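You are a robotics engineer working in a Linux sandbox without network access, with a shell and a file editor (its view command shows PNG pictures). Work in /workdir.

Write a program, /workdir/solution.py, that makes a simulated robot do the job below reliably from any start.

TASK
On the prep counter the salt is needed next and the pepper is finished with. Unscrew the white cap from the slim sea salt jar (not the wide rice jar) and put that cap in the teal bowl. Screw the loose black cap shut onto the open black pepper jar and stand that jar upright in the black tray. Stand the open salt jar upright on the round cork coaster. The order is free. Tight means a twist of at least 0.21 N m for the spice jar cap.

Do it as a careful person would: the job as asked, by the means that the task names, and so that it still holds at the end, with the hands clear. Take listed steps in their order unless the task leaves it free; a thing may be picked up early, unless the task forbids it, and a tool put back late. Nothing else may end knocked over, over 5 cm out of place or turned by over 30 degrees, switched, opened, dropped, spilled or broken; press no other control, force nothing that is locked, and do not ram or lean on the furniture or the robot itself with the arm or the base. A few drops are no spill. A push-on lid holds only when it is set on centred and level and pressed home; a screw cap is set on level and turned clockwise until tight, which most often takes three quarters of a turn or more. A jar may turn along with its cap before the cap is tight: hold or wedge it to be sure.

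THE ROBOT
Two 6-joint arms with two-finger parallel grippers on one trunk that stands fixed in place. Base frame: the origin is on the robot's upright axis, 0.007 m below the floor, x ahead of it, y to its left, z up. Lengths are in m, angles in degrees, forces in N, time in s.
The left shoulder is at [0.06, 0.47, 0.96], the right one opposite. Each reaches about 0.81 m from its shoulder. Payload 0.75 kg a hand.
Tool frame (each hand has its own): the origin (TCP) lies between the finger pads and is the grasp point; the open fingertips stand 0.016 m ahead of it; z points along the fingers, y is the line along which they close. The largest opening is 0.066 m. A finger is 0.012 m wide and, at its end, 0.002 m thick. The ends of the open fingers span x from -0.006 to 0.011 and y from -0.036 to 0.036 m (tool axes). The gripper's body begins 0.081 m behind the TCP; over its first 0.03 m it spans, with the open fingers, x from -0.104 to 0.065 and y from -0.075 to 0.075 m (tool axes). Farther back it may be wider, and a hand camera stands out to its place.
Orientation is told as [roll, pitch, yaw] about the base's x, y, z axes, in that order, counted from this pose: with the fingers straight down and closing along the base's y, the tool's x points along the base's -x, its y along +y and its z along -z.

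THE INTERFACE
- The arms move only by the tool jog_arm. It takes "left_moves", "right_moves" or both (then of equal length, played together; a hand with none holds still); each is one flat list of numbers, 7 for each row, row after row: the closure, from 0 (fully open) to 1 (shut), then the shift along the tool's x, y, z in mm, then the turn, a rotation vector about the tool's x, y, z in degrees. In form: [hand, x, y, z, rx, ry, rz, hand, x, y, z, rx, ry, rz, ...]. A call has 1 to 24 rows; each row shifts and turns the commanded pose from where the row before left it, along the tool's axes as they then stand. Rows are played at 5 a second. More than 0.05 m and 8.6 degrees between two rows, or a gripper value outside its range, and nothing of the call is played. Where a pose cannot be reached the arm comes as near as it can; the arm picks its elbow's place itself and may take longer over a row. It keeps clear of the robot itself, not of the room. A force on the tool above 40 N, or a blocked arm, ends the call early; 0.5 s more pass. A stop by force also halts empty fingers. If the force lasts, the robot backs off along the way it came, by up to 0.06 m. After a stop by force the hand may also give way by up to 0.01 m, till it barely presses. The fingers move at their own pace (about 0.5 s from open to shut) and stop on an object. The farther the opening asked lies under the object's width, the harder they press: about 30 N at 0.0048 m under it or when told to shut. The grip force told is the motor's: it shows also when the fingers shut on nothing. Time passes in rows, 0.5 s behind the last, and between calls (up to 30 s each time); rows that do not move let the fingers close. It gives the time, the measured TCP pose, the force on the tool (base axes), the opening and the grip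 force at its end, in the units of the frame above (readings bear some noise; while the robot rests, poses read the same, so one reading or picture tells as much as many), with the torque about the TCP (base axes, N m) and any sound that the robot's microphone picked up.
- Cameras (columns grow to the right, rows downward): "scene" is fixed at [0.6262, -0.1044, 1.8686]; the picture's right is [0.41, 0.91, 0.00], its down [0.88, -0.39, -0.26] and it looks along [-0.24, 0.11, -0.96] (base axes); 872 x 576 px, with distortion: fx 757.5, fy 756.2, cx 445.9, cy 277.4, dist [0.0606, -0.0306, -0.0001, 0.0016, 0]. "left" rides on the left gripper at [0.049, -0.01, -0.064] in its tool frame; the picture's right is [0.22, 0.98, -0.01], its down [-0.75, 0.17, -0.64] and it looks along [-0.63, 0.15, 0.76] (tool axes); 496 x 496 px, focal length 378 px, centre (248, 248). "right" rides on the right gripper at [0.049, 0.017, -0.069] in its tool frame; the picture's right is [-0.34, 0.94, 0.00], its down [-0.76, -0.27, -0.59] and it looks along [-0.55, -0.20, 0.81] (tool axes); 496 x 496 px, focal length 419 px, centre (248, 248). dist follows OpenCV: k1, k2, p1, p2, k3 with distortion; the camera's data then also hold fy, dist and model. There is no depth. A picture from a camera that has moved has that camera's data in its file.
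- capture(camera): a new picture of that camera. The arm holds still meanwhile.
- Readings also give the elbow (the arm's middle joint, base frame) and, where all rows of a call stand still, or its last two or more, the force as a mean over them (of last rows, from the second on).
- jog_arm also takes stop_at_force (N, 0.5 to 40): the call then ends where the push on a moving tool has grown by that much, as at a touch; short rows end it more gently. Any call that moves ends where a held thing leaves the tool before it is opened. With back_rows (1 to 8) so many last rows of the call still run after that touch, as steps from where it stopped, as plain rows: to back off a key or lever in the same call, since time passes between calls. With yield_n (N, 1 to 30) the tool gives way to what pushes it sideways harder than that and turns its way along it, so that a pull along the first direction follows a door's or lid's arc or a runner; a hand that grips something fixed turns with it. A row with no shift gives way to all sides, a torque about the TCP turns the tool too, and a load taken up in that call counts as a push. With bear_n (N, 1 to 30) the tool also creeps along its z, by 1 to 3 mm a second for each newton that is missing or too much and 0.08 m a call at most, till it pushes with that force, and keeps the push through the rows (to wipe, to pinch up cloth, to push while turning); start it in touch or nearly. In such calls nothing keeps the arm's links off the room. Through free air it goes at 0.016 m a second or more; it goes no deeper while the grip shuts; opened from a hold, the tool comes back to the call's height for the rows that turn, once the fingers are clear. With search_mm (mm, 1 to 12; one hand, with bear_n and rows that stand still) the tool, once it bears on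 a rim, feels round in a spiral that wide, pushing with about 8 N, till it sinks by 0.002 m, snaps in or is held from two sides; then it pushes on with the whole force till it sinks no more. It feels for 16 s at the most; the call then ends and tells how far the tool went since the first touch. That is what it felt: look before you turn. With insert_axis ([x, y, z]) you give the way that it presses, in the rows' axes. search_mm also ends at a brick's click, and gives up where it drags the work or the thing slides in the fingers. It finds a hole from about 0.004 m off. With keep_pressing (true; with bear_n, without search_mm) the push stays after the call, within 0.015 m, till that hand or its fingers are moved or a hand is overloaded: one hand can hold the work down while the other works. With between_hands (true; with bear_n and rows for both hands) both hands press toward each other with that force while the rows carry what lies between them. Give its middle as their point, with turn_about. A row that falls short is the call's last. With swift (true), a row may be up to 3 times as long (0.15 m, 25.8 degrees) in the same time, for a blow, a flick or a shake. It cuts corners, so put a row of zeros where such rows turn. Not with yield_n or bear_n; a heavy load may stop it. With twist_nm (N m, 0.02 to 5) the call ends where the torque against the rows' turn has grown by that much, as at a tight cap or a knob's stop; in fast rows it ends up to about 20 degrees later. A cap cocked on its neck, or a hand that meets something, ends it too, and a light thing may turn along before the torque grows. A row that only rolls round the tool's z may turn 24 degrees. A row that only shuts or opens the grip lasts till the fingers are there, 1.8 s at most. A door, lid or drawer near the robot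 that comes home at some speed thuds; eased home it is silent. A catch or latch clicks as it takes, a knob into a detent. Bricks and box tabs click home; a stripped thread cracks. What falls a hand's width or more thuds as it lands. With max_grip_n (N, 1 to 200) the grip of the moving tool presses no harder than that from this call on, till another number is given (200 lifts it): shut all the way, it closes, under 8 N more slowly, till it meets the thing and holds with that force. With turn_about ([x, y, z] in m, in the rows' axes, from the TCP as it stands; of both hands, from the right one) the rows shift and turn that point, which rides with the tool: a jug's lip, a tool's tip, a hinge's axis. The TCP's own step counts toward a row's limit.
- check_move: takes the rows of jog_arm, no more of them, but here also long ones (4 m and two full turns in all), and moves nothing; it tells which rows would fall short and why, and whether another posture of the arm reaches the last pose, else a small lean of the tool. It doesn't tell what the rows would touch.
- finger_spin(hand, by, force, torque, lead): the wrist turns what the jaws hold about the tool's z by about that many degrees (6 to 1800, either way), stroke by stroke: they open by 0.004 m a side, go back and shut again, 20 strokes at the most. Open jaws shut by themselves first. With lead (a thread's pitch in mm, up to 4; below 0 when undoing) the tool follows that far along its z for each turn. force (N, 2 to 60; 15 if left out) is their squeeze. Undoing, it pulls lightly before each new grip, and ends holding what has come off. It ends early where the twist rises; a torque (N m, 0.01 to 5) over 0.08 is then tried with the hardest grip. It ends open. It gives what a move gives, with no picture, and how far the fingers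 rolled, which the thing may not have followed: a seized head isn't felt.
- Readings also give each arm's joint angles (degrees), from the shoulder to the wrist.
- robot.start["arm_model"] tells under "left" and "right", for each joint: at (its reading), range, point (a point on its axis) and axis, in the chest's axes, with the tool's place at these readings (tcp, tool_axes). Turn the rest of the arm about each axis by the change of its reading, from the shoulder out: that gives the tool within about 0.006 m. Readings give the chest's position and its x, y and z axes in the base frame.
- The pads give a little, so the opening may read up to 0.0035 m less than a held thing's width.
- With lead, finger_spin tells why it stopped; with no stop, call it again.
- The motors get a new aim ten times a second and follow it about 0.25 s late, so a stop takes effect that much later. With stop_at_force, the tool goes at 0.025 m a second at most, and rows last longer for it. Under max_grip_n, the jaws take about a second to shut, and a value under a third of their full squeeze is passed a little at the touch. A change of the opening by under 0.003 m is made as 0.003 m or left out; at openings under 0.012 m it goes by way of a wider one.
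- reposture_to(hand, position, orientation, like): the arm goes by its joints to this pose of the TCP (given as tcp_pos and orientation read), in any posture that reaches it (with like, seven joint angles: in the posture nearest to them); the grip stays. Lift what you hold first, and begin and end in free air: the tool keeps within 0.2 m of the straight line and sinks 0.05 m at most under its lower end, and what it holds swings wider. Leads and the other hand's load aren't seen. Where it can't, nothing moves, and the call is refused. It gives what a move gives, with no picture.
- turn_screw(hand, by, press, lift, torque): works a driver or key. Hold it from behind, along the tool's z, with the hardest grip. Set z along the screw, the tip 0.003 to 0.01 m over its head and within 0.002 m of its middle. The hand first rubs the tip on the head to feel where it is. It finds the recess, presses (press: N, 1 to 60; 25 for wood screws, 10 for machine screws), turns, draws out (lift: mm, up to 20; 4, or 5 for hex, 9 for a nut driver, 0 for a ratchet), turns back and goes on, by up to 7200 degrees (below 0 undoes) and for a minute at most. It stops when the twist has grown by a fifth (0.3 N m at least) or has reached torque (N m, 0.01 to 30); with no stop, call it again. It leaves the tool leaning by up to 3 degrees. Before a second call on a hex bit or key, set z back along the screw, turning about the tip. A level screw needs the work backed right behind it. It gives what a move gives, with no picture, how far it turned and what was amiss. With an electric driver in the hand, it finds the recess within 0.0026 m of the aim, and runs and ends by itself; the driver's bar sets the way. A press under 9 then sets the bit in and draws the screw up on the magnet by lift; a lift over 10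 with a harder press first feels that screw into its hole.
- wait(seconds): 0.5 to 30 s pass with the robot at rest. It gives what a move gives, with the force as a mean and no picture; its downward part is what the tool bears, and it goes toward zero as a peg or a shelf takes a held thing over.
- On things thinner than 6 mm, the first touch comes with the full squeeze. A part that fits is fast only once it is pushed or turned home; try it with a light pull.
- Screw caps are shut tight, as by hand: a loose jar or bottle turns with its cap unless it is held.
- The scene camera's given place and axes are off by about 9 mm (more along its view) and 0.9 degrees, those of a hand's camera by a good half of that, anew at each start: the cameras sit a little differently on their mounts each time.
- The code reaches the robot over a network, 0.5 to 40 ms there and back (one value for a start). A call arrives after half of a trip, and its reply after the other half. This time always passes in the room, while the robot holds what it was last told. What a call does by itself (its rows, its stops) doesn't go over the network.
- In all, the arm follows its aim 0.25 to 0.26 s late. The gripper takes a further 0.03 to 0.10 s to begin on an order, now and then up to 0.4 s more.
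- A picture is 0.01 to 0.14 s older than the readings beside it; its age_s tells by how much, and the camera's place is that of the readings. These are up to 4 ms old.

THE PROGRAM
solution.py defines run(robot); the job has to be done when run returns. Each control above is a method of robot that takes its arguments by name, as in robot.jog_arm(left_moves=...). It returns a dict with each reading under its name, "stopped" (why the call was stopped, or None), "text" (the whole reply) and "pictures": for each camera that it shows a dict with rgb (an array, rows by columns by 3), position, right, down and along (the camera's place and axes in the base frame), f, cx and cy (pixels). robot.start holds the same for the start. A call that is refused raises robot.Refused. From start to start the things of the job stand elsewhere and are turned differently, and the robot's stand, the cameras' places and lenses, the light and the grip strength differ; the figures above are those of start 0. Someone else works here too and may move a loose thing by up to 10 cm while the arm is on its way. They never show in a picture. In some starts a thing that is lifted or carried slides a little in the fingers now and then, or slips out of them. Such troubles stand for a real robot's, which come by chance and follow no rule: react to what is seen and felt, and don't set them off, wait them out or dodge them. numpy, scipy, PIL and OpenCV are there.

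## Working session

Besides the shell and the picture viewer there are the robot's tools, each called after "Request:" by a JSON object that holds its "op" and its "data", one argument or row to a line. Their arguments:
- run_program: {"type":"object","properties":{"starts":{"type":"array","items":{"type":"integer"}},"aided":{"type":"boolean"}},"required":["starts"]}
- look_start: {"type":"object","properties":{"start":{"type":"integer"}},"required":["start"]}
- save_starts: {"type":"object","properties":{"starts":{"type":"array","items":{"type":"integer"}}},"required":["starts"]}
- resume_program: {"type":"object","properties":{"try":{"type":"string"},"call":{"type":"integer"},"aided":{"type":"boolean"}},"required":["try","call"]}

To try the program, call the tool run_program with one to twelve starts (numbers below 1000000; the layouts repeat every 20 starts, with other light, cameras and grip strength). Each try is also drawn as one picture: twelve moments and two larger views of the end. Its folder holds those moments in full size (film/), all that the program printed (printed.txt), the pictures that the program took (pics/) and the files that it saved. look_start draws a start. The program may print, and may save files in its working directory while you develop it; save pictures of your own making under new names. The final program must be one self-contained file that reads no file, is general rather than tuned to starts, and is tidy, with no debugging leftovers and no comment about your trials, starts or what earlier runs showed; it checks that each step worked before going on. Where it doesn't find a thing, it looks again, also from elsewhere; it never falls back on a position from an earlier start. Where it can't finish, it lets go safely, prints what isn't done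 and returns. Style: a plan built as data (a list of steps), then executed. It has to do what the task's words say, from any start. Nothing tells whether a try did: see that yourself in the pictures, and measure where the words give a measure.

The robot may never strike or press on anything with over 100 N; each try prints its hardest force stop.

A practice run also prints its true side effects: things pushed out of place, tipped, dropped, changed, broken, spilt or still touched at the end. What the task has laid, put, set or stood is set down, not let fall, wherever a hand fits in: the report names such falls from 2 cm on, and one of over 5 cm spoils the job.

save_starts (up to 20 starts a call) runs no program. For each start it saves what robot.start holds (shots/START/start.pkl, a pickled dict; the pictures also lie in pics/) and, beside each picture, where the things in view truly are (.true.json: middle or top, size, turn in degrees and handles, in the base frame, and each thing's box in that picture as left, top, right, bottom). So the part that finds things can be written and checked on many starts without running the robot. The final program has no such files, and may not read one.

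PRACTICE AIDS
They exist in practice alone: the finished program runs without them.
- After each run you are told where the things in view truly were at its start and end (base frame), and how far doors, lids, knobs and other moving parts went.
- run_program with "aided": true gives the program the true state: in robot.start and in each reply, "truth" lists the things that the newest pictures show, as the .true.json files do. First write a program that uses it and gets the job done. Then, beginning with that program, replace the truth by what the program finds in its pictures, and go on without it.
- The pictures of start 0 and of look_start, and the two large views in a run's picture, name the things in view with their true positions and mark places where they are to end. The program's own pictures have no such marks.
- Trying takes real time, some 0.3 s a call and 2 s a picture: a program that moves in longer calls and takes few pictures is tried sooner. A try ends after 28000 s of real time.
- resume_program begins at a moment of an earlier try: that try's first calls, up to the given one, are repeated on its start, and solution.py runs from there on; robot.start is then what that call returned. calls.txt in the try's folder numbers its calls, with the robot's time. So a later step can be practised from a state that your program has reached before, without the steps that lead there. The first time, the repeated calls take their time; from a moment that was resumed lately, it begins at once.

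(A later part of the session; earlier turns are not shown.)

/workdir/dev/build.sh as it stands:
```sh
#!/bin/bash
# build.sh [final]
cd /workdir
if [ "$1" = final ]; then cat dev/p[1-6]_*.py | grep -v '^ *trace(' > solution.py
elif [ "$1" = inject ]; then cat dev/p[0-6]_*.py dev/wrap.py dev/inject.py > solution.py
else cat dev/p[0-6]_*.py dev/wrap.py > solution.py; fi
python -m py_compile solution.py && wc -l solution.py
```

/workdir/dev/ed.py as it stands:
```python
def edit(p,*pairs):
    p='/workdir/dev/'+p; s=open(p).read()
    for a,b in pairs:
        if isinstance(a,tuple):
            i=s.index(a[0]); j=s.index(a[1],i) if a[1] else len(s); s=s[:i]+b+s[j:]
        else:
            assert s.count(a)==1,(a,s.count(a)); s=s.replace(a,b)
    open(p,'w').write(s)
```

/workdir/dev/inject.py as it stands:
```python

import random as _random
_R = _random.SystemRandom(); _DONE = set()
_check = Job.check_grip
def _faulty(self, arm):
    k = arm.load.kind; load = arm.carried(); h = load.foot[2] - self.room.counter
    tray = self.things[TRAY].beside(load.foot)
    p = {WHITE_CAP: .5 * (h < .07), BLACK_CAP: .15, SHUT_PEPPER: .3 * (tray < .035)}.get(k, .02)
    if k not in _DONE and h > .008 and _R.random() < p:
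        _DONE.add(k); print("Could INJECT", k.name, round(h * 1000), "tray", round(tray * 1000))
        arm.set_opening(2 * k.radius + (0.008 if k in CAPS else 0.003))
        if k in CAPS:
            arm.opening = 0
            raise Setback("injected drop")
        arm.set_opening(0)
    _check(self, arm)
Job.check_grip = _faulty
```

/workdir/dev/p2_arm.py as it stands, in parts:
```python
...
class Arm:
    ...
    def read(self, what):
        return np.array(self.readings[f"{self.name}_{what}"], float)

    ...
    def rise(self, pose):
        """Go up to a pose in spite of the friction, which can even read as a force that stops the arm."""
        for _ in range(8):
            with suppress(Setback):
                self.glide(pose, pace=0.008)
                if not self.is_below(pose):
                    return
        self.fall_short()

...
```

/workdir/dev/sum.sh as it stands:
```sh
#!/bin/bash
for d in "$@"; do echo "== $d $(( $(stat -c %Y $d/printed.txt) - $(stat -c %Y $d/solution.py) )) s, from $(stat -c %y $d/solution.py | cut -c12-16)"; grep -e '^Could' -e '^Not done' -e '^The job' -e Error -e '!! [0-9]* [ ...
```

Request:
{"op": "run_program", "data": {
  "starts": [1057,1058,1019,1056,1043,1014,1020,1037,1012,1042],
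  "aided": true
}}

```text
start 1057: the program ran to its end; ended at 677 s after 681 calls; force stops 5, the hardest at 40 N; side effects: none; picture: runs/034_start1057/film.png
truly, at the start (base frame, m): spice jar middle [0.433, 0.129, 0.956], turned 67.0 degrees; spice jar cap middle [0.433, 0.129, 0.998], turned 67.0 degrees; bowl middle [0.676, 0.13, 0.937], turned -84.0 degrees; spice jar middle [0.469, -0.249, 0.961], turned -22.0 degrees; takeout tray middle [0.383, 0.267, 0.925], turned -99.0 degrees; coaster middle [0.501, -0.099, 0.913], turned 125.0 degrees; spice jar cap middle [0.365, -0.096, 0.919], turned -53.0 degrees; spice jar cap middle [0.625, 0.032, 1.008], turned -95.0 degrees; rice jar lid middle [0.646, -0.06, 1.015], turned -95.0 degrees; lentil jar lid middle [0.637, -0.165, 1.015], turned -95.0 degrees; spice jar middle [0.625, 0.032, 0.961], turned -95.0 degrees; rice jar middle [0.646, -0.06, 0.965], turned -95.0 degrees; lentil jar middle [0.637, -0.165, 0.965], turned -95.0 degrees; orange half middle [0.623, 0.65, 0.942], turned -44.0 degrees
truly, at the end (base frame, m): spice jar middle [0.501, -0.098, 0.963], turned 55.0 degrees; spice jar cap middle [0.685, 0.123, 0.925], turned 47.0 degrees; bowl middle [0.676, 0.13, 0.937], turned -84.0 degrees; spice jar middle [0.383, 0.267, 0.965], turned 27.0 degrees; takeout tray middle [0.383, 0.267, 0.925], turned -99.0 degrees; coaster middle [0.501, -0.099, 0.913], turned 125.0 degrees; spice jar cap middle [0.383, 0.267, 1.012], turned 102.0 degrees; kitchen timer minute button middle [0.549, -0.531, 0.931], slid to -0.0 (shut 0.0, open 0.003); kitchen timer second button middle [0.547, -0.558, 0.931], slid to -0.0 (shut 0.0, open 0.003); kitchen timer start button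 middle [0.544, -0.585, 0.931], slid to -0.0 (shut 0.0, open 0.003); kitchen timer middle [0.563, -0.56, 0.919], turned -95.0 degrees; spoon middle [0.648, -0.483, 0.914], turned -87.0 degrees; orange half middle [0.623, 0.65, 0.942], turned -44.0 degrees; banana piece middle [0.651, -0.332, 0.923], turned -66.0 degrees; dough ball middle [0.644, 0.318, 0.931], turned -67.0 degrees; drinking glass middle [0.691, 0.438, 0.961], turned -95.0 degrees
truly, parts that move: kitchen timer minute button slides from 0 (shut) to 3 (open) mm: -0 at the start, -0 to -0 on the way, -0 at the end; kitchen timer second button slides from 0 (shut) to 3 (open) mm: -0 at the start, -0 to -0 on the way, -0 at the end; kitchen timer start button slides from 0 (shut) to 3 (open) mm: -0 at the start, -0 to -0 on the way, -0 at the end

start 1058: the program ran to its end; ended at 709 s after 716 calls; force stops 0; side effects: none; picture: runs/034_start1058/film.png
truly, at the start (base frame, m): spice jar middle [0.381, -0.059, 0.945], turned -87.0 degrees; spice jar cap middle [0.381, -0.059, 0.987], turned -87.0 degrees; bowl middle [0.639, 0.043, 0.925], turned -100.0 degrees; spice jar middle [0.378, -0.347, 0.95], turned 14.0 degrees; takeout tray middle [0.396, 0.212, 0.913], turned 57.0 degrees; coaster middle [0.472, -0.151, 0.902], turned -100.0 degrees; spice jar cap middle [0.382, -0.251, 0.907], turned -67.0 degrees; lime half middle [0.644, 0.481, 0.923], turned -94.0 degrees; drinking glass middle [0.626, 0.338, 0.951], turned -81.0 degrees; orange half middle [0.654, 0.564, 0.927], turned -94.0 degrees; banana piece middle [0.561, -0.384, 0.912], turned -58.0 degrees; rice jar lid middle [0.626, -0.162, 1.003], turned -94.0 degrees; chopping board middle [0.688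, 0.506, 0.904], turned -94.0 degrees; mango piece middle [0.6, -0.36, 0.913], turned -18.0 degrees; lentil jar lid middle [0.664, -0.262, 1.003], turned -94.0 degrees; spice jar cap middle [0.602, -0.07, 0.996], turned -94.0 degrees
truly, at the end (base frame, m): spice jar middle [0.475, -0.15, 0.952], turned -98.0 degrees; spice jar cap middle [0.651, 0.036, 0.913], turned -98.0 degrees; bowl middle [0.639, 0.043, 0.925], turned -100.0 degrees; spice jar middle [0.398, 0.204, 0.954], turned 62.0 degrees; takeout tray middle [0.396, 0.212, 0.913], turned 57.0 degrees; coaster middle [0.472, -0.151, 0.902], turned -100.0 degrees; spice jar cap middle [0.398, 0.204, 1.0], turned 100.0 degrees; banana piece middle [0.561, -0.384, 0.912], turned -58.0 degrees; kitchen timer minute button middle [0.538, -0.635, 0.919], slid to -0.0 (shut 0.0, open 0.003); banana piece middle [0.586, -0.425, 0.912], turned -38.0 degrees; kitchen timer second button middle [0.536, -0.662, 0.919], slid to -0.0 (shut 0.0, open 0.003); berry tray middle [0.593, -0.392, 0.911], turned -58.0 degrees; kitchen timer start button middle [0.534, -0.689, 0.919], slid to -0.0 (shut 0.0, open 0.003); mango piece middle [0.6, -0.36, 0.913], turned -18.0 degrees; kitchen timer middle [0.552, -0.663, 0.907], turned -94.0 degrees; mango piece middle [0.625, -0.4, 0.913], turned 2.0 degrees
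truly, parts that move: kitchen timer minute button slides from 0 (shut) to 3 (open) mm: -0 at the start, -0 to -0 on the way, -0 at the end; kitchen timer second button slides from 0 (shut) to 3 (open) mm: -0 at the start, -0 to -0 on the way, -0 at the end; kitchen timer start button slides from 0 (shut) to 3 (open) mm: -0 at the start, -0 to -0 on the way, -0 at the end

start 1019: the program ran to its end; ended at 789 s after 787 calls; force stops 0; side effects: none; picture: runs/034_start1019/film.png
truly, at the start (base frame, m): spice jar middle [0.375, -0.033, 0.947], turned -79.0 degrees; spice jar cap middle [0.375, -0.033, 0.989], turned -79.0 degrees; bowl middle [0.588, 0.107, 0.928], turned -90.0 degrees; spice jar middle [0.493, -0.316, 0.952], turned 5.0 degrees; takeout tray middle [0.34, 0.104, 0.916], turned -160.0 degrees; coaster middle [0.516, -0.171, 0.904], turned 26.0 degrees; spice jar cap middle [0.341, -0.193, 0.91], turned -57.0 degrees; spice jar cap middle [0.59, -0.001, 0.998], turned -86.0 degrees; spice jar middle [0.59, -0.001, 0.952], turned -86.0 degrees; lentil jar lid middle [0.633, -0.194, 1.006], turned -86.0 degrees; lentil jar middle [0.633, -0.194, 0.956], turned -86.0 degrees; spice jar cap middle [0.67, -0.001, 0.998], turned -76.0 degrees; rice jar lid middle [0.677, -0.099, 1.006], turned -59.0 degrees; banana piece middle [0.643, -0.314, 0.914], turned -80.0 degrees; spice jar middle [0.67, -0.001, 0.952], turned -76.0 degrees; rice jar middle [0.677, -0.099, 0.956], turned -59.0 degrees
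truly, at the end (base frame, m): spice jar middle [0.516, -0.172, 0.954], turned -98.0 degrees; spice jar cap middle [0.597, 0.099, 0.916], turned -73.0 degrees; bowl middle [0.588, 0.107, 0.928], turned -90.0 degrees; spice jar middle [0.343, 0.101, 0.956], turned 49.0 degrees; takeout tray middle [0.34, 0.104, 0.916], turned -160.0 degrees; coaster middle [0.516, -0.171, 0.904], turned 26.0 degrees; kitchen timer minute button middle [0.604, -0.57, 0.922], slid to -0.0 (shut 0.0, open 0.003); spice jar cap middle [0.343, 0.101, 1.002], turned 159.0 degrees; kitchen timer second button middle [0.606, -0.597, 0.922], slid to -0.0 (shut 0.0, open 0.003); kitchen timer start button middle [0.608, -0.624, 0.922], slid to -0.0 (shut 0.0, open 0.003); kitchen timer middle [0.622, -0.596, 0.91], turned -86.0 degrees; banana piece middle [0.652, -0.361, 0.914], turned -60.0 degrees; banana piece middle [0.643, -0.314, 0.914], turned -80.0 degrees; lentil jar lid middle [0.633, -0.194, 1.006], turned -86.0 degrees
truly, parts that move: kitchen timer second button slides from 0 (shut) to 3 (open) mm: -0 at the start, -0 to -0 on the way, -0 at the end; kitchen timer start button slides from 0 (shut) to 3 (open) mm: -0 at the start, -0 to -0 on the way, -0 at the end; kitchen timer minute button slides from 0 (shut) to 3 (open) mm: -0 at the start, -0 to -0 on the way, -0 at the end; probe thermometer button slides from 0 (shut) to 3 (open) mm: -0 at the start, -0 to -0 on the way, -0 at the end

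start 1056: the program ran to its end; ended at 807 s after 794 calls; force stops 0; side effects: none; picture: runs/034_start1056/film.png
truly, at the start (base frame, m): spice jar middle [0.525, -0.085, 0.946], turned -62.0 degrees; spice jar cap middle [0.525, -0.085, 0.988], turned -62.0 degrees; bowl middle [0.611, 0.087, 0.927], turned -88.0 degrees; spice jar middle [0.474, -0.303, 0.951], turned -12.0 degrees; takeout tray middle [0.384, 0.21, 0.915], turned 27.0 degrees; coaster middle [0.368, -0.079, 0.903], turned 92.0 degrees; spice jar cap middle [0.32, -0.165, 0.909], turned -126.0 degrees; lentil jar lid middle [0.625, -0.221, 1.005], turned -89.0 degrees; rice jar lid middle [0.623, -0.116, 1.005], turned -89.0 degrees; spice jar cap middle [0.591, -0.027, 0.997], turned -89.0 degrees; lentil jar middle [0.625, -0.221, 0.955], turned -89.0 degrees; rice jar middle [0.623, -0.116, 0.955], turned -89.0 degrees; spice jar middle [0.591, -0.027, 0.951], turned -89.0 degrees; spice jar cap middle [0.671, -0.03, 0.997], turned -79.0 degrees; banana piece middle [0.638, -0.322, 0.912], turned -89.0 degrees; spice jar middle [0.671, -0.03, 0.951], turned -79.0 degrees
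truly, at the end (base frame, m): spice jar middle [0.371, -0.079, 0.953], turned -50.0 degrees; spice jar cap middle [0.619, 0.081, 0.915], turned -38.0 degrees; bowl middle [0.611, 0.087, 0.927], turned -88.0 degrees; spice jar middle [0.386, 0.206, 0.955], turned 46.0 degrees; takeout tray middle [0.384, 0.21, 0.915], turned 27.0 degrees; coaster middle [0.368, -0.079, 0.903], turned 92.0 degrees; spice jar cap middle [0.386, 0.206, 1.001], turned 55.0 degrees; lime half middle [0.58, 0.525, 0.925], turned -89.0 degrees; kitchen timer minute button middle [0.579, -0.595, 0.921], slid to -0.0 (shut 0.0, open 0.003); orange half middle [0.583, 0.609, 0.93], turned -89.0 degrees; kitchen timer second button middle [0.579, -0.622, 0.921], slid to -0.0 (shut 0.0, open 0.003); kitchen timer start button middle [0.58, -0.649, 0.921], slid to -0.0 (shut 0.0, open 0.003); drinking glass middle [0.64, 0.392, 0.948], turned -103.0 degrees; kitchen timer middle [0.595, -0.622, 0.909], turned -89.0 degrees; chopping board middle [0.625, 0.554, 0.906], turned -89.0 degrees; grapefruit half middle [0.661, 0.513, 0.934], turned -89.0 degrees
truly, parts that move: kitchen timer minute button slides from 0 (shut) to 3 (open) mm: -0 at the start, -0 to -0 on the way, -0 at the end; kitchen timer second button slides from 0 (shut) to 3 (open) mm: -0 at the start, -0 to -0 on the way, -0 at the end; kitchen scale tare button slides from 0 (shut) to 2 (open) mm: -0 at the start, -0 to -0 on the way, -0 at the end; probe thermometer button slides from 0 (shut) to 3 (open) mm: -0 at the start, -0 to -0 on the way, -0 at the end; kitchen timer start button slides from 0 (shut) to 3 (open) mm: -0 at the start, -0 to -0 on the way, -0 at the end

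start 1043: the program ran to its end; ended at 709 s after 703 calls; force stops 0; side effects: none; picture: runs/034_start1043/film.png
truly, at the start (base frame, m): spice jar middle [0.5, 0.087, 0.949], turned -168.0 degrees; spice jar cap middle [0.5, 0.087, 0.991], turned -168.0 degrees; bowl middle [0.633, 0.174, 0.93], turned -95.0 degrees; spice jar middle [0.38, -0.192, 0.954], turned -7.0 degrees; takeout tray middle [0.453, 0.334, 0.918], turned 44.0 degrees; coaster middle [0.495, -0.101, 0.906], turned -27.0 degrees; spice jar cap middle [0.337, -0.065, 0.912], turned -73.0 degrees; spice jar cap middle [0.613, 0.065, 1.0], turned -92.0 degrees; lentil jar lid middle [0.636, -0.131, 1.008], turned -92.0 degrees; spice jar middle [0.613, 0.065, 0.954], turned -92.0 degrees; rice jar lid middle [0.64, -0.026, 1.008], turned -92.0 degrees; banana piece middle [0.575, -0.28, 0.916], turned -114.0 degrees; lentil jar middle [0.636, -0.131, 0.958], turned -92.0 degrees; banana piece middle [0.608, -0.246, 0.916], turned -134.0 degrees; rice jar middle [0.64, -0.026, 0.958], turned -92.0 degrees; berry tray middle [0.608, -0.279, 0.915], turned -134.0 degrees
truly, at the end (base frame, m): spice jar middle [0.495, -0.101, 0.956], turned -169.0 degrees; spice jar cap middle [0.647, 0.169, 0.918], turned -149.0 degrees; bowl middle [0.633, 0.174, 0.93], turned -95.0 degrees; spice jar middle [0.453, 0.333, 0.958], turned 37.0 degrees; takeout tray middle [0.453, 0.334, 0.918], turned 44.0 degrees; coaster middle [0.496, -0.101, 0.906], turned -27.0 degrees; spice jar cap middle [0.453, 0.333, 1.004], turned 96.0 degrees; kitchen timer minute button middle [0.567, -0.501, 0.924], slid to -0.0 (shut 0.0, open 0.003); kitchen timer second button middle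 [0.566, -0.528, 0.924], slid to -0.0 (shut 0.0, open 0.003); kitchen timer start button middle [0.565, -0.555, 0.924], slid to -0.0 (shut 0.0, open 0.003); kitchen timer middle [0.582, -0.529, 0.912], turned -92.0 degrees; banana piece middle [0.575, -0.28, 0.916], turned -114.0 degrees; mango piece middle [0.609, -0.312, 0.916], turned -74.0 degrees; berry tray middle [0.608, -0.279, 0.915], turned -134.0 degrees; spoon middle [0.664, -0.448, 0.907], turned -84.0 degrees; banana piece middle [0.608, -0.246, 0.916], turned -134.0 degrees
truly, parts that move: kitchen timer minute button slides from 0 (shut) to 3 (open) mm: -0 at the start, -0 to -0 on the way, -0 at the end; kitchen timer second button slides from 0 (shut) to 3 (open) mm: -0 at the start, -0 to -0 on the way, -0 at the end; kitchen timer start button slides from 0 (shut) to 3 (open) mm: -0 at the start, -0 to -0 on the way, -0 at the end

start 1014: the program ran to its end; ended at 751 s after 756 calls; force stops 0; side effects: none; picture: runs/034_start1014/film.png
truly, at the start (base frame, m): spice jar middle [0.365, -0.021, 0.945], turned 150.0 degrees; spice jar cap middle [0.365, -0.021, 0.987], turned 150.0 degrees; bowl middle [0.642, 0.087, 0.924], turned -82.0 degrees; spice jar middle [0.439, -0.308, 0.95], turned -175.0 degrees; takeout tray middle [0.423, 0.11, 0.913], turned -124.0 degrees; coaster middle [0.455, -0.097, 0.902], turned 0.0 degrees; spice jar cap middle [0.395, -0.189, 0.907], turned -71.0 degrees; lentil jar lid middle [0.603, -0.21, 1.003], turned -95.0 degrees; rice jar lid middle [0.612, -0.106, 1.003], turned -95.0 degrees; spice jar cap middle [0.589, -0.014, 0.996], turned -95.0 degrees; lentil jar middle [0.603, -0.21, 0.953], turned -95.0 degrees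; rice jar middle [0.612, -0.106, 0.953], turned -95.0 degrees; spice jar middle [0.589, -0.014, 0.95], turned -95.0 degrees; banana piece middle [0.597, -0.312, 0.911], turned -93.0 degrees; spice jar cap middle [0.669, -0.025, 0.996], turned -85.0 degrees; banana piece middle [0.595, -0.36, 0.911], turned -73.0 degrees
truly, at the end (base frame, m): spice jar middle [0.457, -0.095, 0.952], turned 137.0 degrees; spice jar cap middle [0.652, 0.08, 0.913], turned 159.0 degrees; bowl middle [0.642, 0.087, 0.924], turned -82.0 degrees; spice jar middle [0.49, 0.174, 0.954], turned -117.0 degrees; takeout tray middle [0.489, 0.175, 0.913], turned -124.0 degrees; coaster middle [0.455, -0.097, 0.902], turned 0.0 degrees; kitchen timer minute button middle [0.517, -0.577, 0.919], slid to -0.0 (shut 0.0, open 0.003); kitchen timer second button middle [0.515, -0.604, 0.919], slid to -0.0 (shut 0.0, open 0.003); kitchen timer start button middle [0.513, -0.631, 0.919], slid to -0.0 (shut 0.0, open 0.003); kitchen timer middle [0.531, -0.606, 0.907], turned -95.0 degrees; spice jar cap middle [0.49, 0.174, 1.0], turned 125.0 degrees; banana piece middle [0.595, -0.36, 0.911], turned -73.0 degrees; drinking glass middle [0.639, 0.392, 0.946], turned -113.0 degrees; banana piece middle [0.597, -0.312, 0.911], turned -93.0 degrees; spoon middle [0.616, -0.529, 0.902], turned -87.0 degrees; berry tray middle [0.619, -0.337, 0.911], turned -93.0 degrees
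truly, parts that move: kitchen timer minute button slides from 0 (shut) to 3 (open) mm: -0 at the start, -0 to -0 on the way, -0 at the end; kitchen timer second button slides from 0 (shut) to 3 (open) mm: -0 at the start, -0 to -0 on the way, -0 at the end; kitchen timer start button slides from 0 (shut) to 3 (open) mm: -0 at the start, -0 to -0 on the way, -0 at the end

start 1020: the program ran to its end; ended at 696 s after 707 calls; force stops 0; side effects: none; picture: runs/034_start1020/film.png
truly, at the start (base frame, m): spice jar middle [0.51, 0.131, 0.953], turned 100.0 degrees; spice jar cap middle [0.51, 0.131, 0.995], turned 100.0 degrees; bowl middle [0.676, 0.196, 0.934], turned -68.0 degrees; spice jar middle [0.482, -0.186, 0.958], turned -142.0 degrees; takeout tray middle [0.473, 0.259, 0.922], turned 117.0 degrees; coaster middle [0.54, -0.043, 0.91], turned -91.0 degrees; spice jar cap middle [0.416, -0.029, 0.916], turned -142.0 degrees; orange half middle [0.605, 0.731, 0.938], turned -77.0 degrees; lime half middle [0.618, 0.648, 0.932], turned -77.0 degrees
truly, at the end (base frame, m): spice jar middle [0.541, -0.042, 0.96], turned 93.0 degrees; spice jar cap middle [0.687, 0.188, 0.922], turned 105.0 degrees; bowl middle [0.676, 0.196, 0.934], turned -68.0 degrees; spice jar middle [0.478, 0.26, 0.962], turned -103.0 degrees; takeout tray middle [0.473, 0.259, 0.922], turned 117.0 degrees; coaster middle [0.54, -0.043, 0.91], turned -91.0 degrees; spice jar cap middle [0.478, 0.26, 1.008], turned 68.0 degrees; drinking glass middle [0.664, 0.508, 0.959], turned -87.0 degrees; lime half middle [0.618, 0.648, 0.932], turned -77.0 degrees; dough ball middle [0.659, 0.39, 0.928], turned -83.0 degrees; side plate middle [0.661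, 0.368, 0.918], turned -83.0 degrees; dough ball middle [0.664, 0.345, 0.928], turned -83.0 degrees; kitchen timer minute button middle [0.694, -0.472, 0.928], slid to -0.0 (shut 0.0, open 0.003); kitchen timer second button middle [0.697, -0.499, 0.928], slid to -0.0 (shut 0.0, open 0.003); orange half middle [0.605, 0.731, 0.938], turned -77.0 degrees
truly, parts that move: kitchen timer minute button slides from 0 (shut) to 3 (open) mm: -0 at the start, -0 to -0 on the way, -0 at the end; kitchen timer second button slides from 0 (shut) to 3 (open) mm: -0 at the start, -0 to -0 on the way, -0 at the end; kitchen timer start button slides from 0 (shut) to 3 (open) mm: -0 at the start, -0 to -0 on the way, -0 at the end

start 1037: the program ran to its end; ended at 653 s after 652 calls; force stops 0; side effects: none; picture: runs/034_start1037/film.png
truly, at the start (base frame, m): spice jar middle [0.433, 0.129, 0.956], turned 67.0 degrees; spice jar cap middle [0.433, 0.129, 0.998], turned 67.0 degrees; bowl middle [0.676, 0.13, 0.937], turned -84.0 degrees; spice jar middle [0.469, -0.249, 0.961], turned -22.0 degrees; takeout tray middle [0.383, 0.267, 0.925], turned -99.0 degrees; coaster middle [0.501, -0.099, 0.913], turned 125.0 degrees; spice jar cap middle [0.365, -0.096, 0.919], turned -53.0 degrees; spice jar cap middle [0.625, 0.032, 1.008], turned -95.0 degrees; lentil jar lid middle [0.637, -0.165, 1.015], turned -95.0 degrees; spice jar middle [0.625, 0.032, 0.961], turned -95.0 degrees; rice jar lid middle [0.646, -0.06, 1.015], turned -95.0 degrees; lentil jar middle [0.637, -0.165, 0.965], turned -95.0 degrees; rice jar middle [0.646, -0.06, 0.965], turned -95.0 degrees; dough ball middle [0.644, 0.318, 0.931], turned -67.0 degrees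; dough ball middle [0.662, 0.277, 0.931], turned -67.0 degrees; side plate middle [0.653, 0.298, 0.922], turned -67.0 degrees
truly, at the end (base frame, m): spice jar middle [0.505, -0.097, 0.963], turned 57.0 degrees; spice jar cap middle [0.688, 0.123, 0.925], turned 43.0 degrees; bowl middle [0.676, 0.13, 0.937], turned -84.0 degrees; spice jar middle [0.381, 0.263, 0.965], turned 27.0 degrees; takeout tray middle [0.383, 0.267, 0.925], turned -99.0 degrees; coaster middle [0.501, -0.099, 0.913], turned 125.0 degrees; spice jar cap middle [0.381, 0.263, 1.012], turned 103.0 degrees; kitchen timer minute button middle [0.549, -0.531, 0.931], slid to -0.0 (shut 0.0, open 0.003); kitchen timer second button middle [0.547, -0.558, 0.931], slid to -0.0 (shut 0.0, open 0.003); kitchen timer start button middle [0.544, -0.585, 0.931], slid to -0.0 (shut 0.0, open 0.003); kitchen timer middle [0.563, -0.56, 0.919], turned -95.0 degrees; spoon middle [0.648, -0.483, 0.914], turned -87.0 degrees; orange half middle [0.623, 0.65, 0.942], turned -44.0 degrees; dough ball middle [0.644, 0.318, 0.931], turned -67.0 degrees; drinking glass middle [0.691, 0.438, 0.961], turned -95.0 degrees
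truly, parts that move: kitchen timer minute button slides from 0 (shut) to 3 (open) mm: -0 at the start, -0 to -0 on the way, -0 at the end; kitchen timer second button slides from 0 (shut) to 3 (open) mm: -0 at the start, -0 to -0 on the way, -0 at the end; kitchen timer start button slides from 0 (shut) to 3 (open) mm: -0 at the start, -0 to -0 on the way, -0 at the end

start 1012: the program ran to its end; ended at 687 s after 696 calls; force stops 0; side effects: none; picture: runs/034_start1012/film.png
truly, at the start (base frame, m): spice jar middle [0.412, 0.068, 0.947], turned -84.0 degrees; spice jar cap middle [0.412, 0.068, 0.989], turned -84.0 degrees; bowl middle [0.688, 0.179, 0.928], turned -81.0 degrees; spice jar middle [0.477, -0.154, 0.952], turned 10.0 degrees; takeout tray middle [0.517, 0.271, 0.916], turned -121.0 degrees; coaster middle [0.527, 0.04, 0.904], turned -142.0 degrees; spice jar cap middle [0.427, -0.027, 0.91], turned -75.0 degrees; rice jar lid middle [0.65, -0.018, 1.006], turned -103.0 degrees; spice jar cap middle [0.675, 0.077, 0.998], turned -93.0 degrees; rice jar middle [0.65, -0.018, 0.956], turned -103.0 degrees; spice jar middle [0.675, 0.077, 0.952], turned -93.0 degrees; lentil jar lid middle [0.694, -0.119, 1.006], turned -93.0 degrees
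truly, at the end (base frame, m): spice jar middle [0.529, 0.04, 0.954], turned -75.0 degrees; spice jar cap middle [0.701, 0.174, 0.916], turned -64.0 degrees; bowl middle [0.688, 0.179, 0.928], turned -81.0 degrees; spice jar middle [0.517, 0.269, 0.956], turned 49.0 degrees; takeout tray middle [0.517, 0.27, 0.916], turned -121.0 degrees; coaster middle [0.527, 0.04, 0.904], turned -142.0 degrees; spice jar cap middle [0.517, 0.269, 1.002], turned 117.0 degrees; kitchen timer minute button middle [0.619, -0.488, 0.922], slid to -0.0 (shut 0.0, open 0.003); kitchen timer second button middle [0.617, -0.515, 0.922], slid to -0.0 (shut 0.0, open 0.003); kitchen timer start button middle [0.616, -0.542, 0.922], slid to -0.0 (shut 0.0, open 0.003); kitchen timer middle [0.633, -0.516, 0.91], turned -93.0 degrees; drinking glass middle [0.669, 0.492, 0.948], turned -43.0 degrees
truly, parts that move: kitchen timer minute button slides from 0 (shut) to 3 (open) mm: -0 at the start, -0 to -0 on the way, -0 at the end; kitchen timer second button slides from 0 (shut) to 3 (open) mm: -0 at the start, -0 to -0 on the way, -0 at the end; kitchen timer start button slides from 0 (shut) to 3 (open) mm: -0 at the start, -0 to -0 on the way, -0 at the end

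start 1042: the program ran to its end; ended at 677 s after 658 calls; force stops 0; side effects: none; picture: runs/034_start1042/film.png
truly, at the start (base frame, m): spice jar middle [0.374, 0.065, 0.95], turned 178.0 degrees; spice jar cap middle [0.374, 0.065, 0.992], turned 178.0 degrees; bowl middle [0.664, 0.147, 0.929], turned -82.0 degrees; spice jar middle [0.529, -0.241, 0.955], turned 166.0 degrees; takeout tray middle [0.38, 0.274, 0.918], turned -47.0 degrees; coaster middle [0.488, -0.052, 0.906], turned 77.0 degrees; spice jar cap middle [0.372, -0.058, 0.912], turned -90.0 degrees; lentil jar lid middle [0.58, -0.139, 1.008], turned -100.0 degrees; lentil jar middle [0.58, -0.139, 0.958], turned -100.0 degrees; spice jar cap middle [0.611, 0.045, 1.001], turned -97.0 degrees; spice jar middle [0.611, 0.045, 0.955], turned -97.0 degrees; rice jar lid middle [0.63, -0.047, 1.008], turned -97.0 degrees; rice jar middle [0.63, -0.047, 0.958], turned -97.0 degrees; banana piece middle [0.604, -0.252, 0.916], turned -97.0 degrees; banana piece middle [0.598, -0.299, 0.916], turned -77.0 degrees
truly, at the end (base frame, m): spice jar middle [0.489, -0.047, 0.956], turned 171.0 degrees; spice jar cap middle [0.67, 0.143, 0.918], turned -157.0 degrees; bowl middle [0.664, 0.147, 0.929], turned -82.0 degrees; spice jar middle [0.38, 0.271, 0.959], turned -141.0 degrees; takeout tray middle [0.38, 0.274, 0.918], turned -47.0 degrees; coaster middle [0.488, -0.052, 0.906], turned 77.0 degrees; spice jar cap middle [0.38, 0.271, 1.005], turned 70.0 degrees; kitchen timer minute button middle [0.522, -0.516, 0.924], slid to -0.0 (shut 0.0, open 0.003); kitchen timer second button middle [0.518, -0.543, 0.924], slid to -0.0 (shut 0.0, open 0.003); kitchen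 timer start button middle [0.515, -0.57, 0.924], slid to -0.0 (shut 0.0, open 0.003); kitchen timer middle [0.534, -0.545, 0.912], turned -97.0 degrees; spoon middle [0.622, -0.47, 0.907], turned -89.0 degrees; banana piece middle [0.598, -0.299, 0.916], turned -77.0 degrees; banana piece middle [0.604, -0.252, 0.916], turned -97.0 degrees; berry tray middle [0.624, -0.278, 0.916], turned -97.0 degrees; mango piece middle [0.644, -0.305, 0.917], turned -37.0 degrees
truly, parts that move: kitchen timer minute button slides from 0 (shut) to 3 (open) mm: -0 at the start, -0 to -0 on the way, -0 at the end; kitchen timer second button slides from 0 (shut) to 3 (open) mm: -0 at the start, -0 to -0 on the way, -0 at the end; kitchen timer start button slides from 0 (shut) to 3 (open) mm: -0 at the start, -0 to -0 on the way, -0 at the end
```

```bash
cd /workdir; dev/sum.sh runs/034_* | grep -v "^The job" | cut -c1-150; n=$(grep -n '!! [0-9]* [a-z_]* [^N]' runs/034_start1057/printed.txt | head -1 | cut -d: -f1); sed -n "$((n-14)),$((n+22))p" runs/034_start1057/printed.txt | cut -c1-170
```

```text
== runs/034_start1012 2391 s, from 06:15
== runs/034_start1014 2624 s, from 06:13
Could not unscrew the white cap from the salt jar: the tray is not where it was.
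== runs/034_start1019 2769 s, from 06:17
== runs/034_start1020 2520 s, from 06:12
== runs/034_start1037 2105 s, from 06:15
== runs/034_start1042 2128 s, from 06:15
== runs/034_start1043 2419 s, from 06:12
== runs/034_start1056 2873 s, from 06:15
== runs/034_start1057 2189 s, from 06:13
  !! 215 jog_arm stopped in row 7 (left hand): the force on the tool passed its limit at 40 N (the readings are from after the stop); the commanded po
  !! 216 jog_arm stopped in row 4 (left hand): the force on the tool passed its limit at 40 N (the readings are from after the stop); the commanded po
  !! 217 jog_arm stopped in row 4 (left hand): the force on the tool passed its limit at 40 N (the readings are from after the stop); the commanded po
  !! 218 jog_arm stopped in row 5 (left hand): the force on the tool passed its limit at 40 N (the readings are from after the stop); the commanded po
  !! 220 jog_arm stopped in row 1 (left hand): the force on the tool passed its limit at 40 N (the readings are from after the stop); the commanded po
== runs/034_start1058 2468 s, from 06:17
   descend left 3.5 0.2 [ 0.6 -1.2 15.4] -0.0 [-20.4  12.4  -2.6]
   descend left 2.2 -0.5 [ 0.4 -0.3 12.8] 0.2 [-22.   14.2  -4.2]
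   descend left 1.6 1.5 [ 0.3 -0.2 12.7] 0.0 [ 9.4 -5.2  7.5]
   descend left 1.6 -3.5 [ 0.1 -0.4  7.6] 0.8 [-31.5  17.   -6.3]
   descend left 1.6 1.7 [ 0.2 -0.5  7.7] 0.3 [ 5.2 -2.2  5.2]
   descend left 1.6 -1.8 [ 0.4 -0.8  4.3] 0.5 [-26.2  15.1  -3.7]
   descend left 1.6 0.9 [ 0.5 -0.6  3.6] 0.3 [-26.7  14.   -4.6]
   descend left 1.6 -0.1 [ 0.1 -0.8  1.9] 0.4 [11.5 -7.5  6.5]
   descend left 1.6 -0.7 [-0.6 -0.1 -0.4] 0.8 [ 6.9 -4.7  6.2]
 -> descend False
    err [-0.6 -0.1  0. ] [ 0.6  0.5 -0.5] F [ 6.9 -4.7  6.2] T [0.3  0.34 0.04] w 37.400000000000006 
#213 t234 left.set_opening 0.046
 -> set_opening 0.0464
    err [-0.   0.5  0.1] [ 0.8  0.4 -0.5] F [ 6.7 -2.7  2.1] T [-0.08  0.02 -0.05] w 46.4 
  !! 215 jog_arm stopped in row 7 (left hand): the force on the tool passed its limit at 40 N (the readings are from after the stop); the commanded pose is now the measur
#215 t238 .clear_hands 
  #215 t238 left.glide P([ 666.2  134.8 1093.4] 37/0/0)
  !! 216 jog_arm stopped in row 4 (left hand): the force on the tool passed its limit at 40 N (the readings are from after the stop); the commanded pose is now the measur
  #216 t239 left.glide P([ 666.2  134.8 1093.4] 37/0/0)
  !! 217 jog_arm stopped in row 4 (left hand): the force on the tool passed its limit at 40 N (the readings are from after the stop); the commanded pose is now the measur
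  #217 t240 left.glide P([ 666.2  134.8 1093.4] 37/0/0)
  !! 218 jog_arm stopped in row 5 (left hand): the force on the tool passed its limit at 40 N (the readings are from after the stop); the commanded pose is now the measur
  #218 t242 left.glide P([ 666.2  134.8 1093.4] 37/0/0)
  !! 219 jog_arm None ['stops so far: 4, the hardest at 40 N']
      err [ 3.  -1.3 -7.3] [0.1 0.2 0.1] F [ 33.6 -20.   10.6] T [0.31 0.35 0.07] w 46.4 
  #219 t244 left.glide P([ 666.2  134.8 1093.4] 37/0/0)
  !! 220 jog_arm stopped in row 1 (left hand): the force on the tool passed its limit at 40 N (the readings are from after the stop); the commanded pose is now the measur
  #220 t245 left.glide P([ 666.2  134.8 1093.4] 37/0/0)
  !! 221 jog_arm None ['stops so far: 5, the hardest at 40 N']
      err [ 0.1 -0.5 -9.3] [0.8 1.1 0. ] F [ -6.8   5.2 -10.7] T [-0.26 -0.34 -0.06] w 46.4 
  #221 t246 left.glide P([ 666.2  134.8 1093.4] 37/0/0)
  !! 222 jog_arm None ['stops so far: 5, the hardest at 40 N']
      err [-1.1 -2.4  0.7] [-0.2  0.  -0.5] F [ 21.8 -13.4   5.1] T [0.24 0.3  0.07] w 46.4 
  #222 t247 left.swing P([ 300.   469.9 1150. ] 90/0/0)
  !! 223 reposture_to None ['stops so far: 5, the hardest at 40 N']
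  !! 224 jog_arm None ['stops so far: 5, the hardest at 40 N']
      err [ 5.  -1.1 -4.9] [ 0.1  0.9 -0.2] F [12.1 -2.1  9.1] T [-0.11 -0.39 -0.06] w 46.4 
```

```bash
cd /workdir && python - <<'EOF'
exec(open('/workdir/dev/ed.py').read())
edit('p2_arm.py',('for _ in range(8):','for _ in range(12):'))
EOF
dev/build.sh final; grep -c "trace\|truth\|pickle\|open(" solution.py; awk 'length>120' solution.py | wc -l; cp solution.py dev/sol_final1.py
```

```text
1760 solution.py
0
0
```

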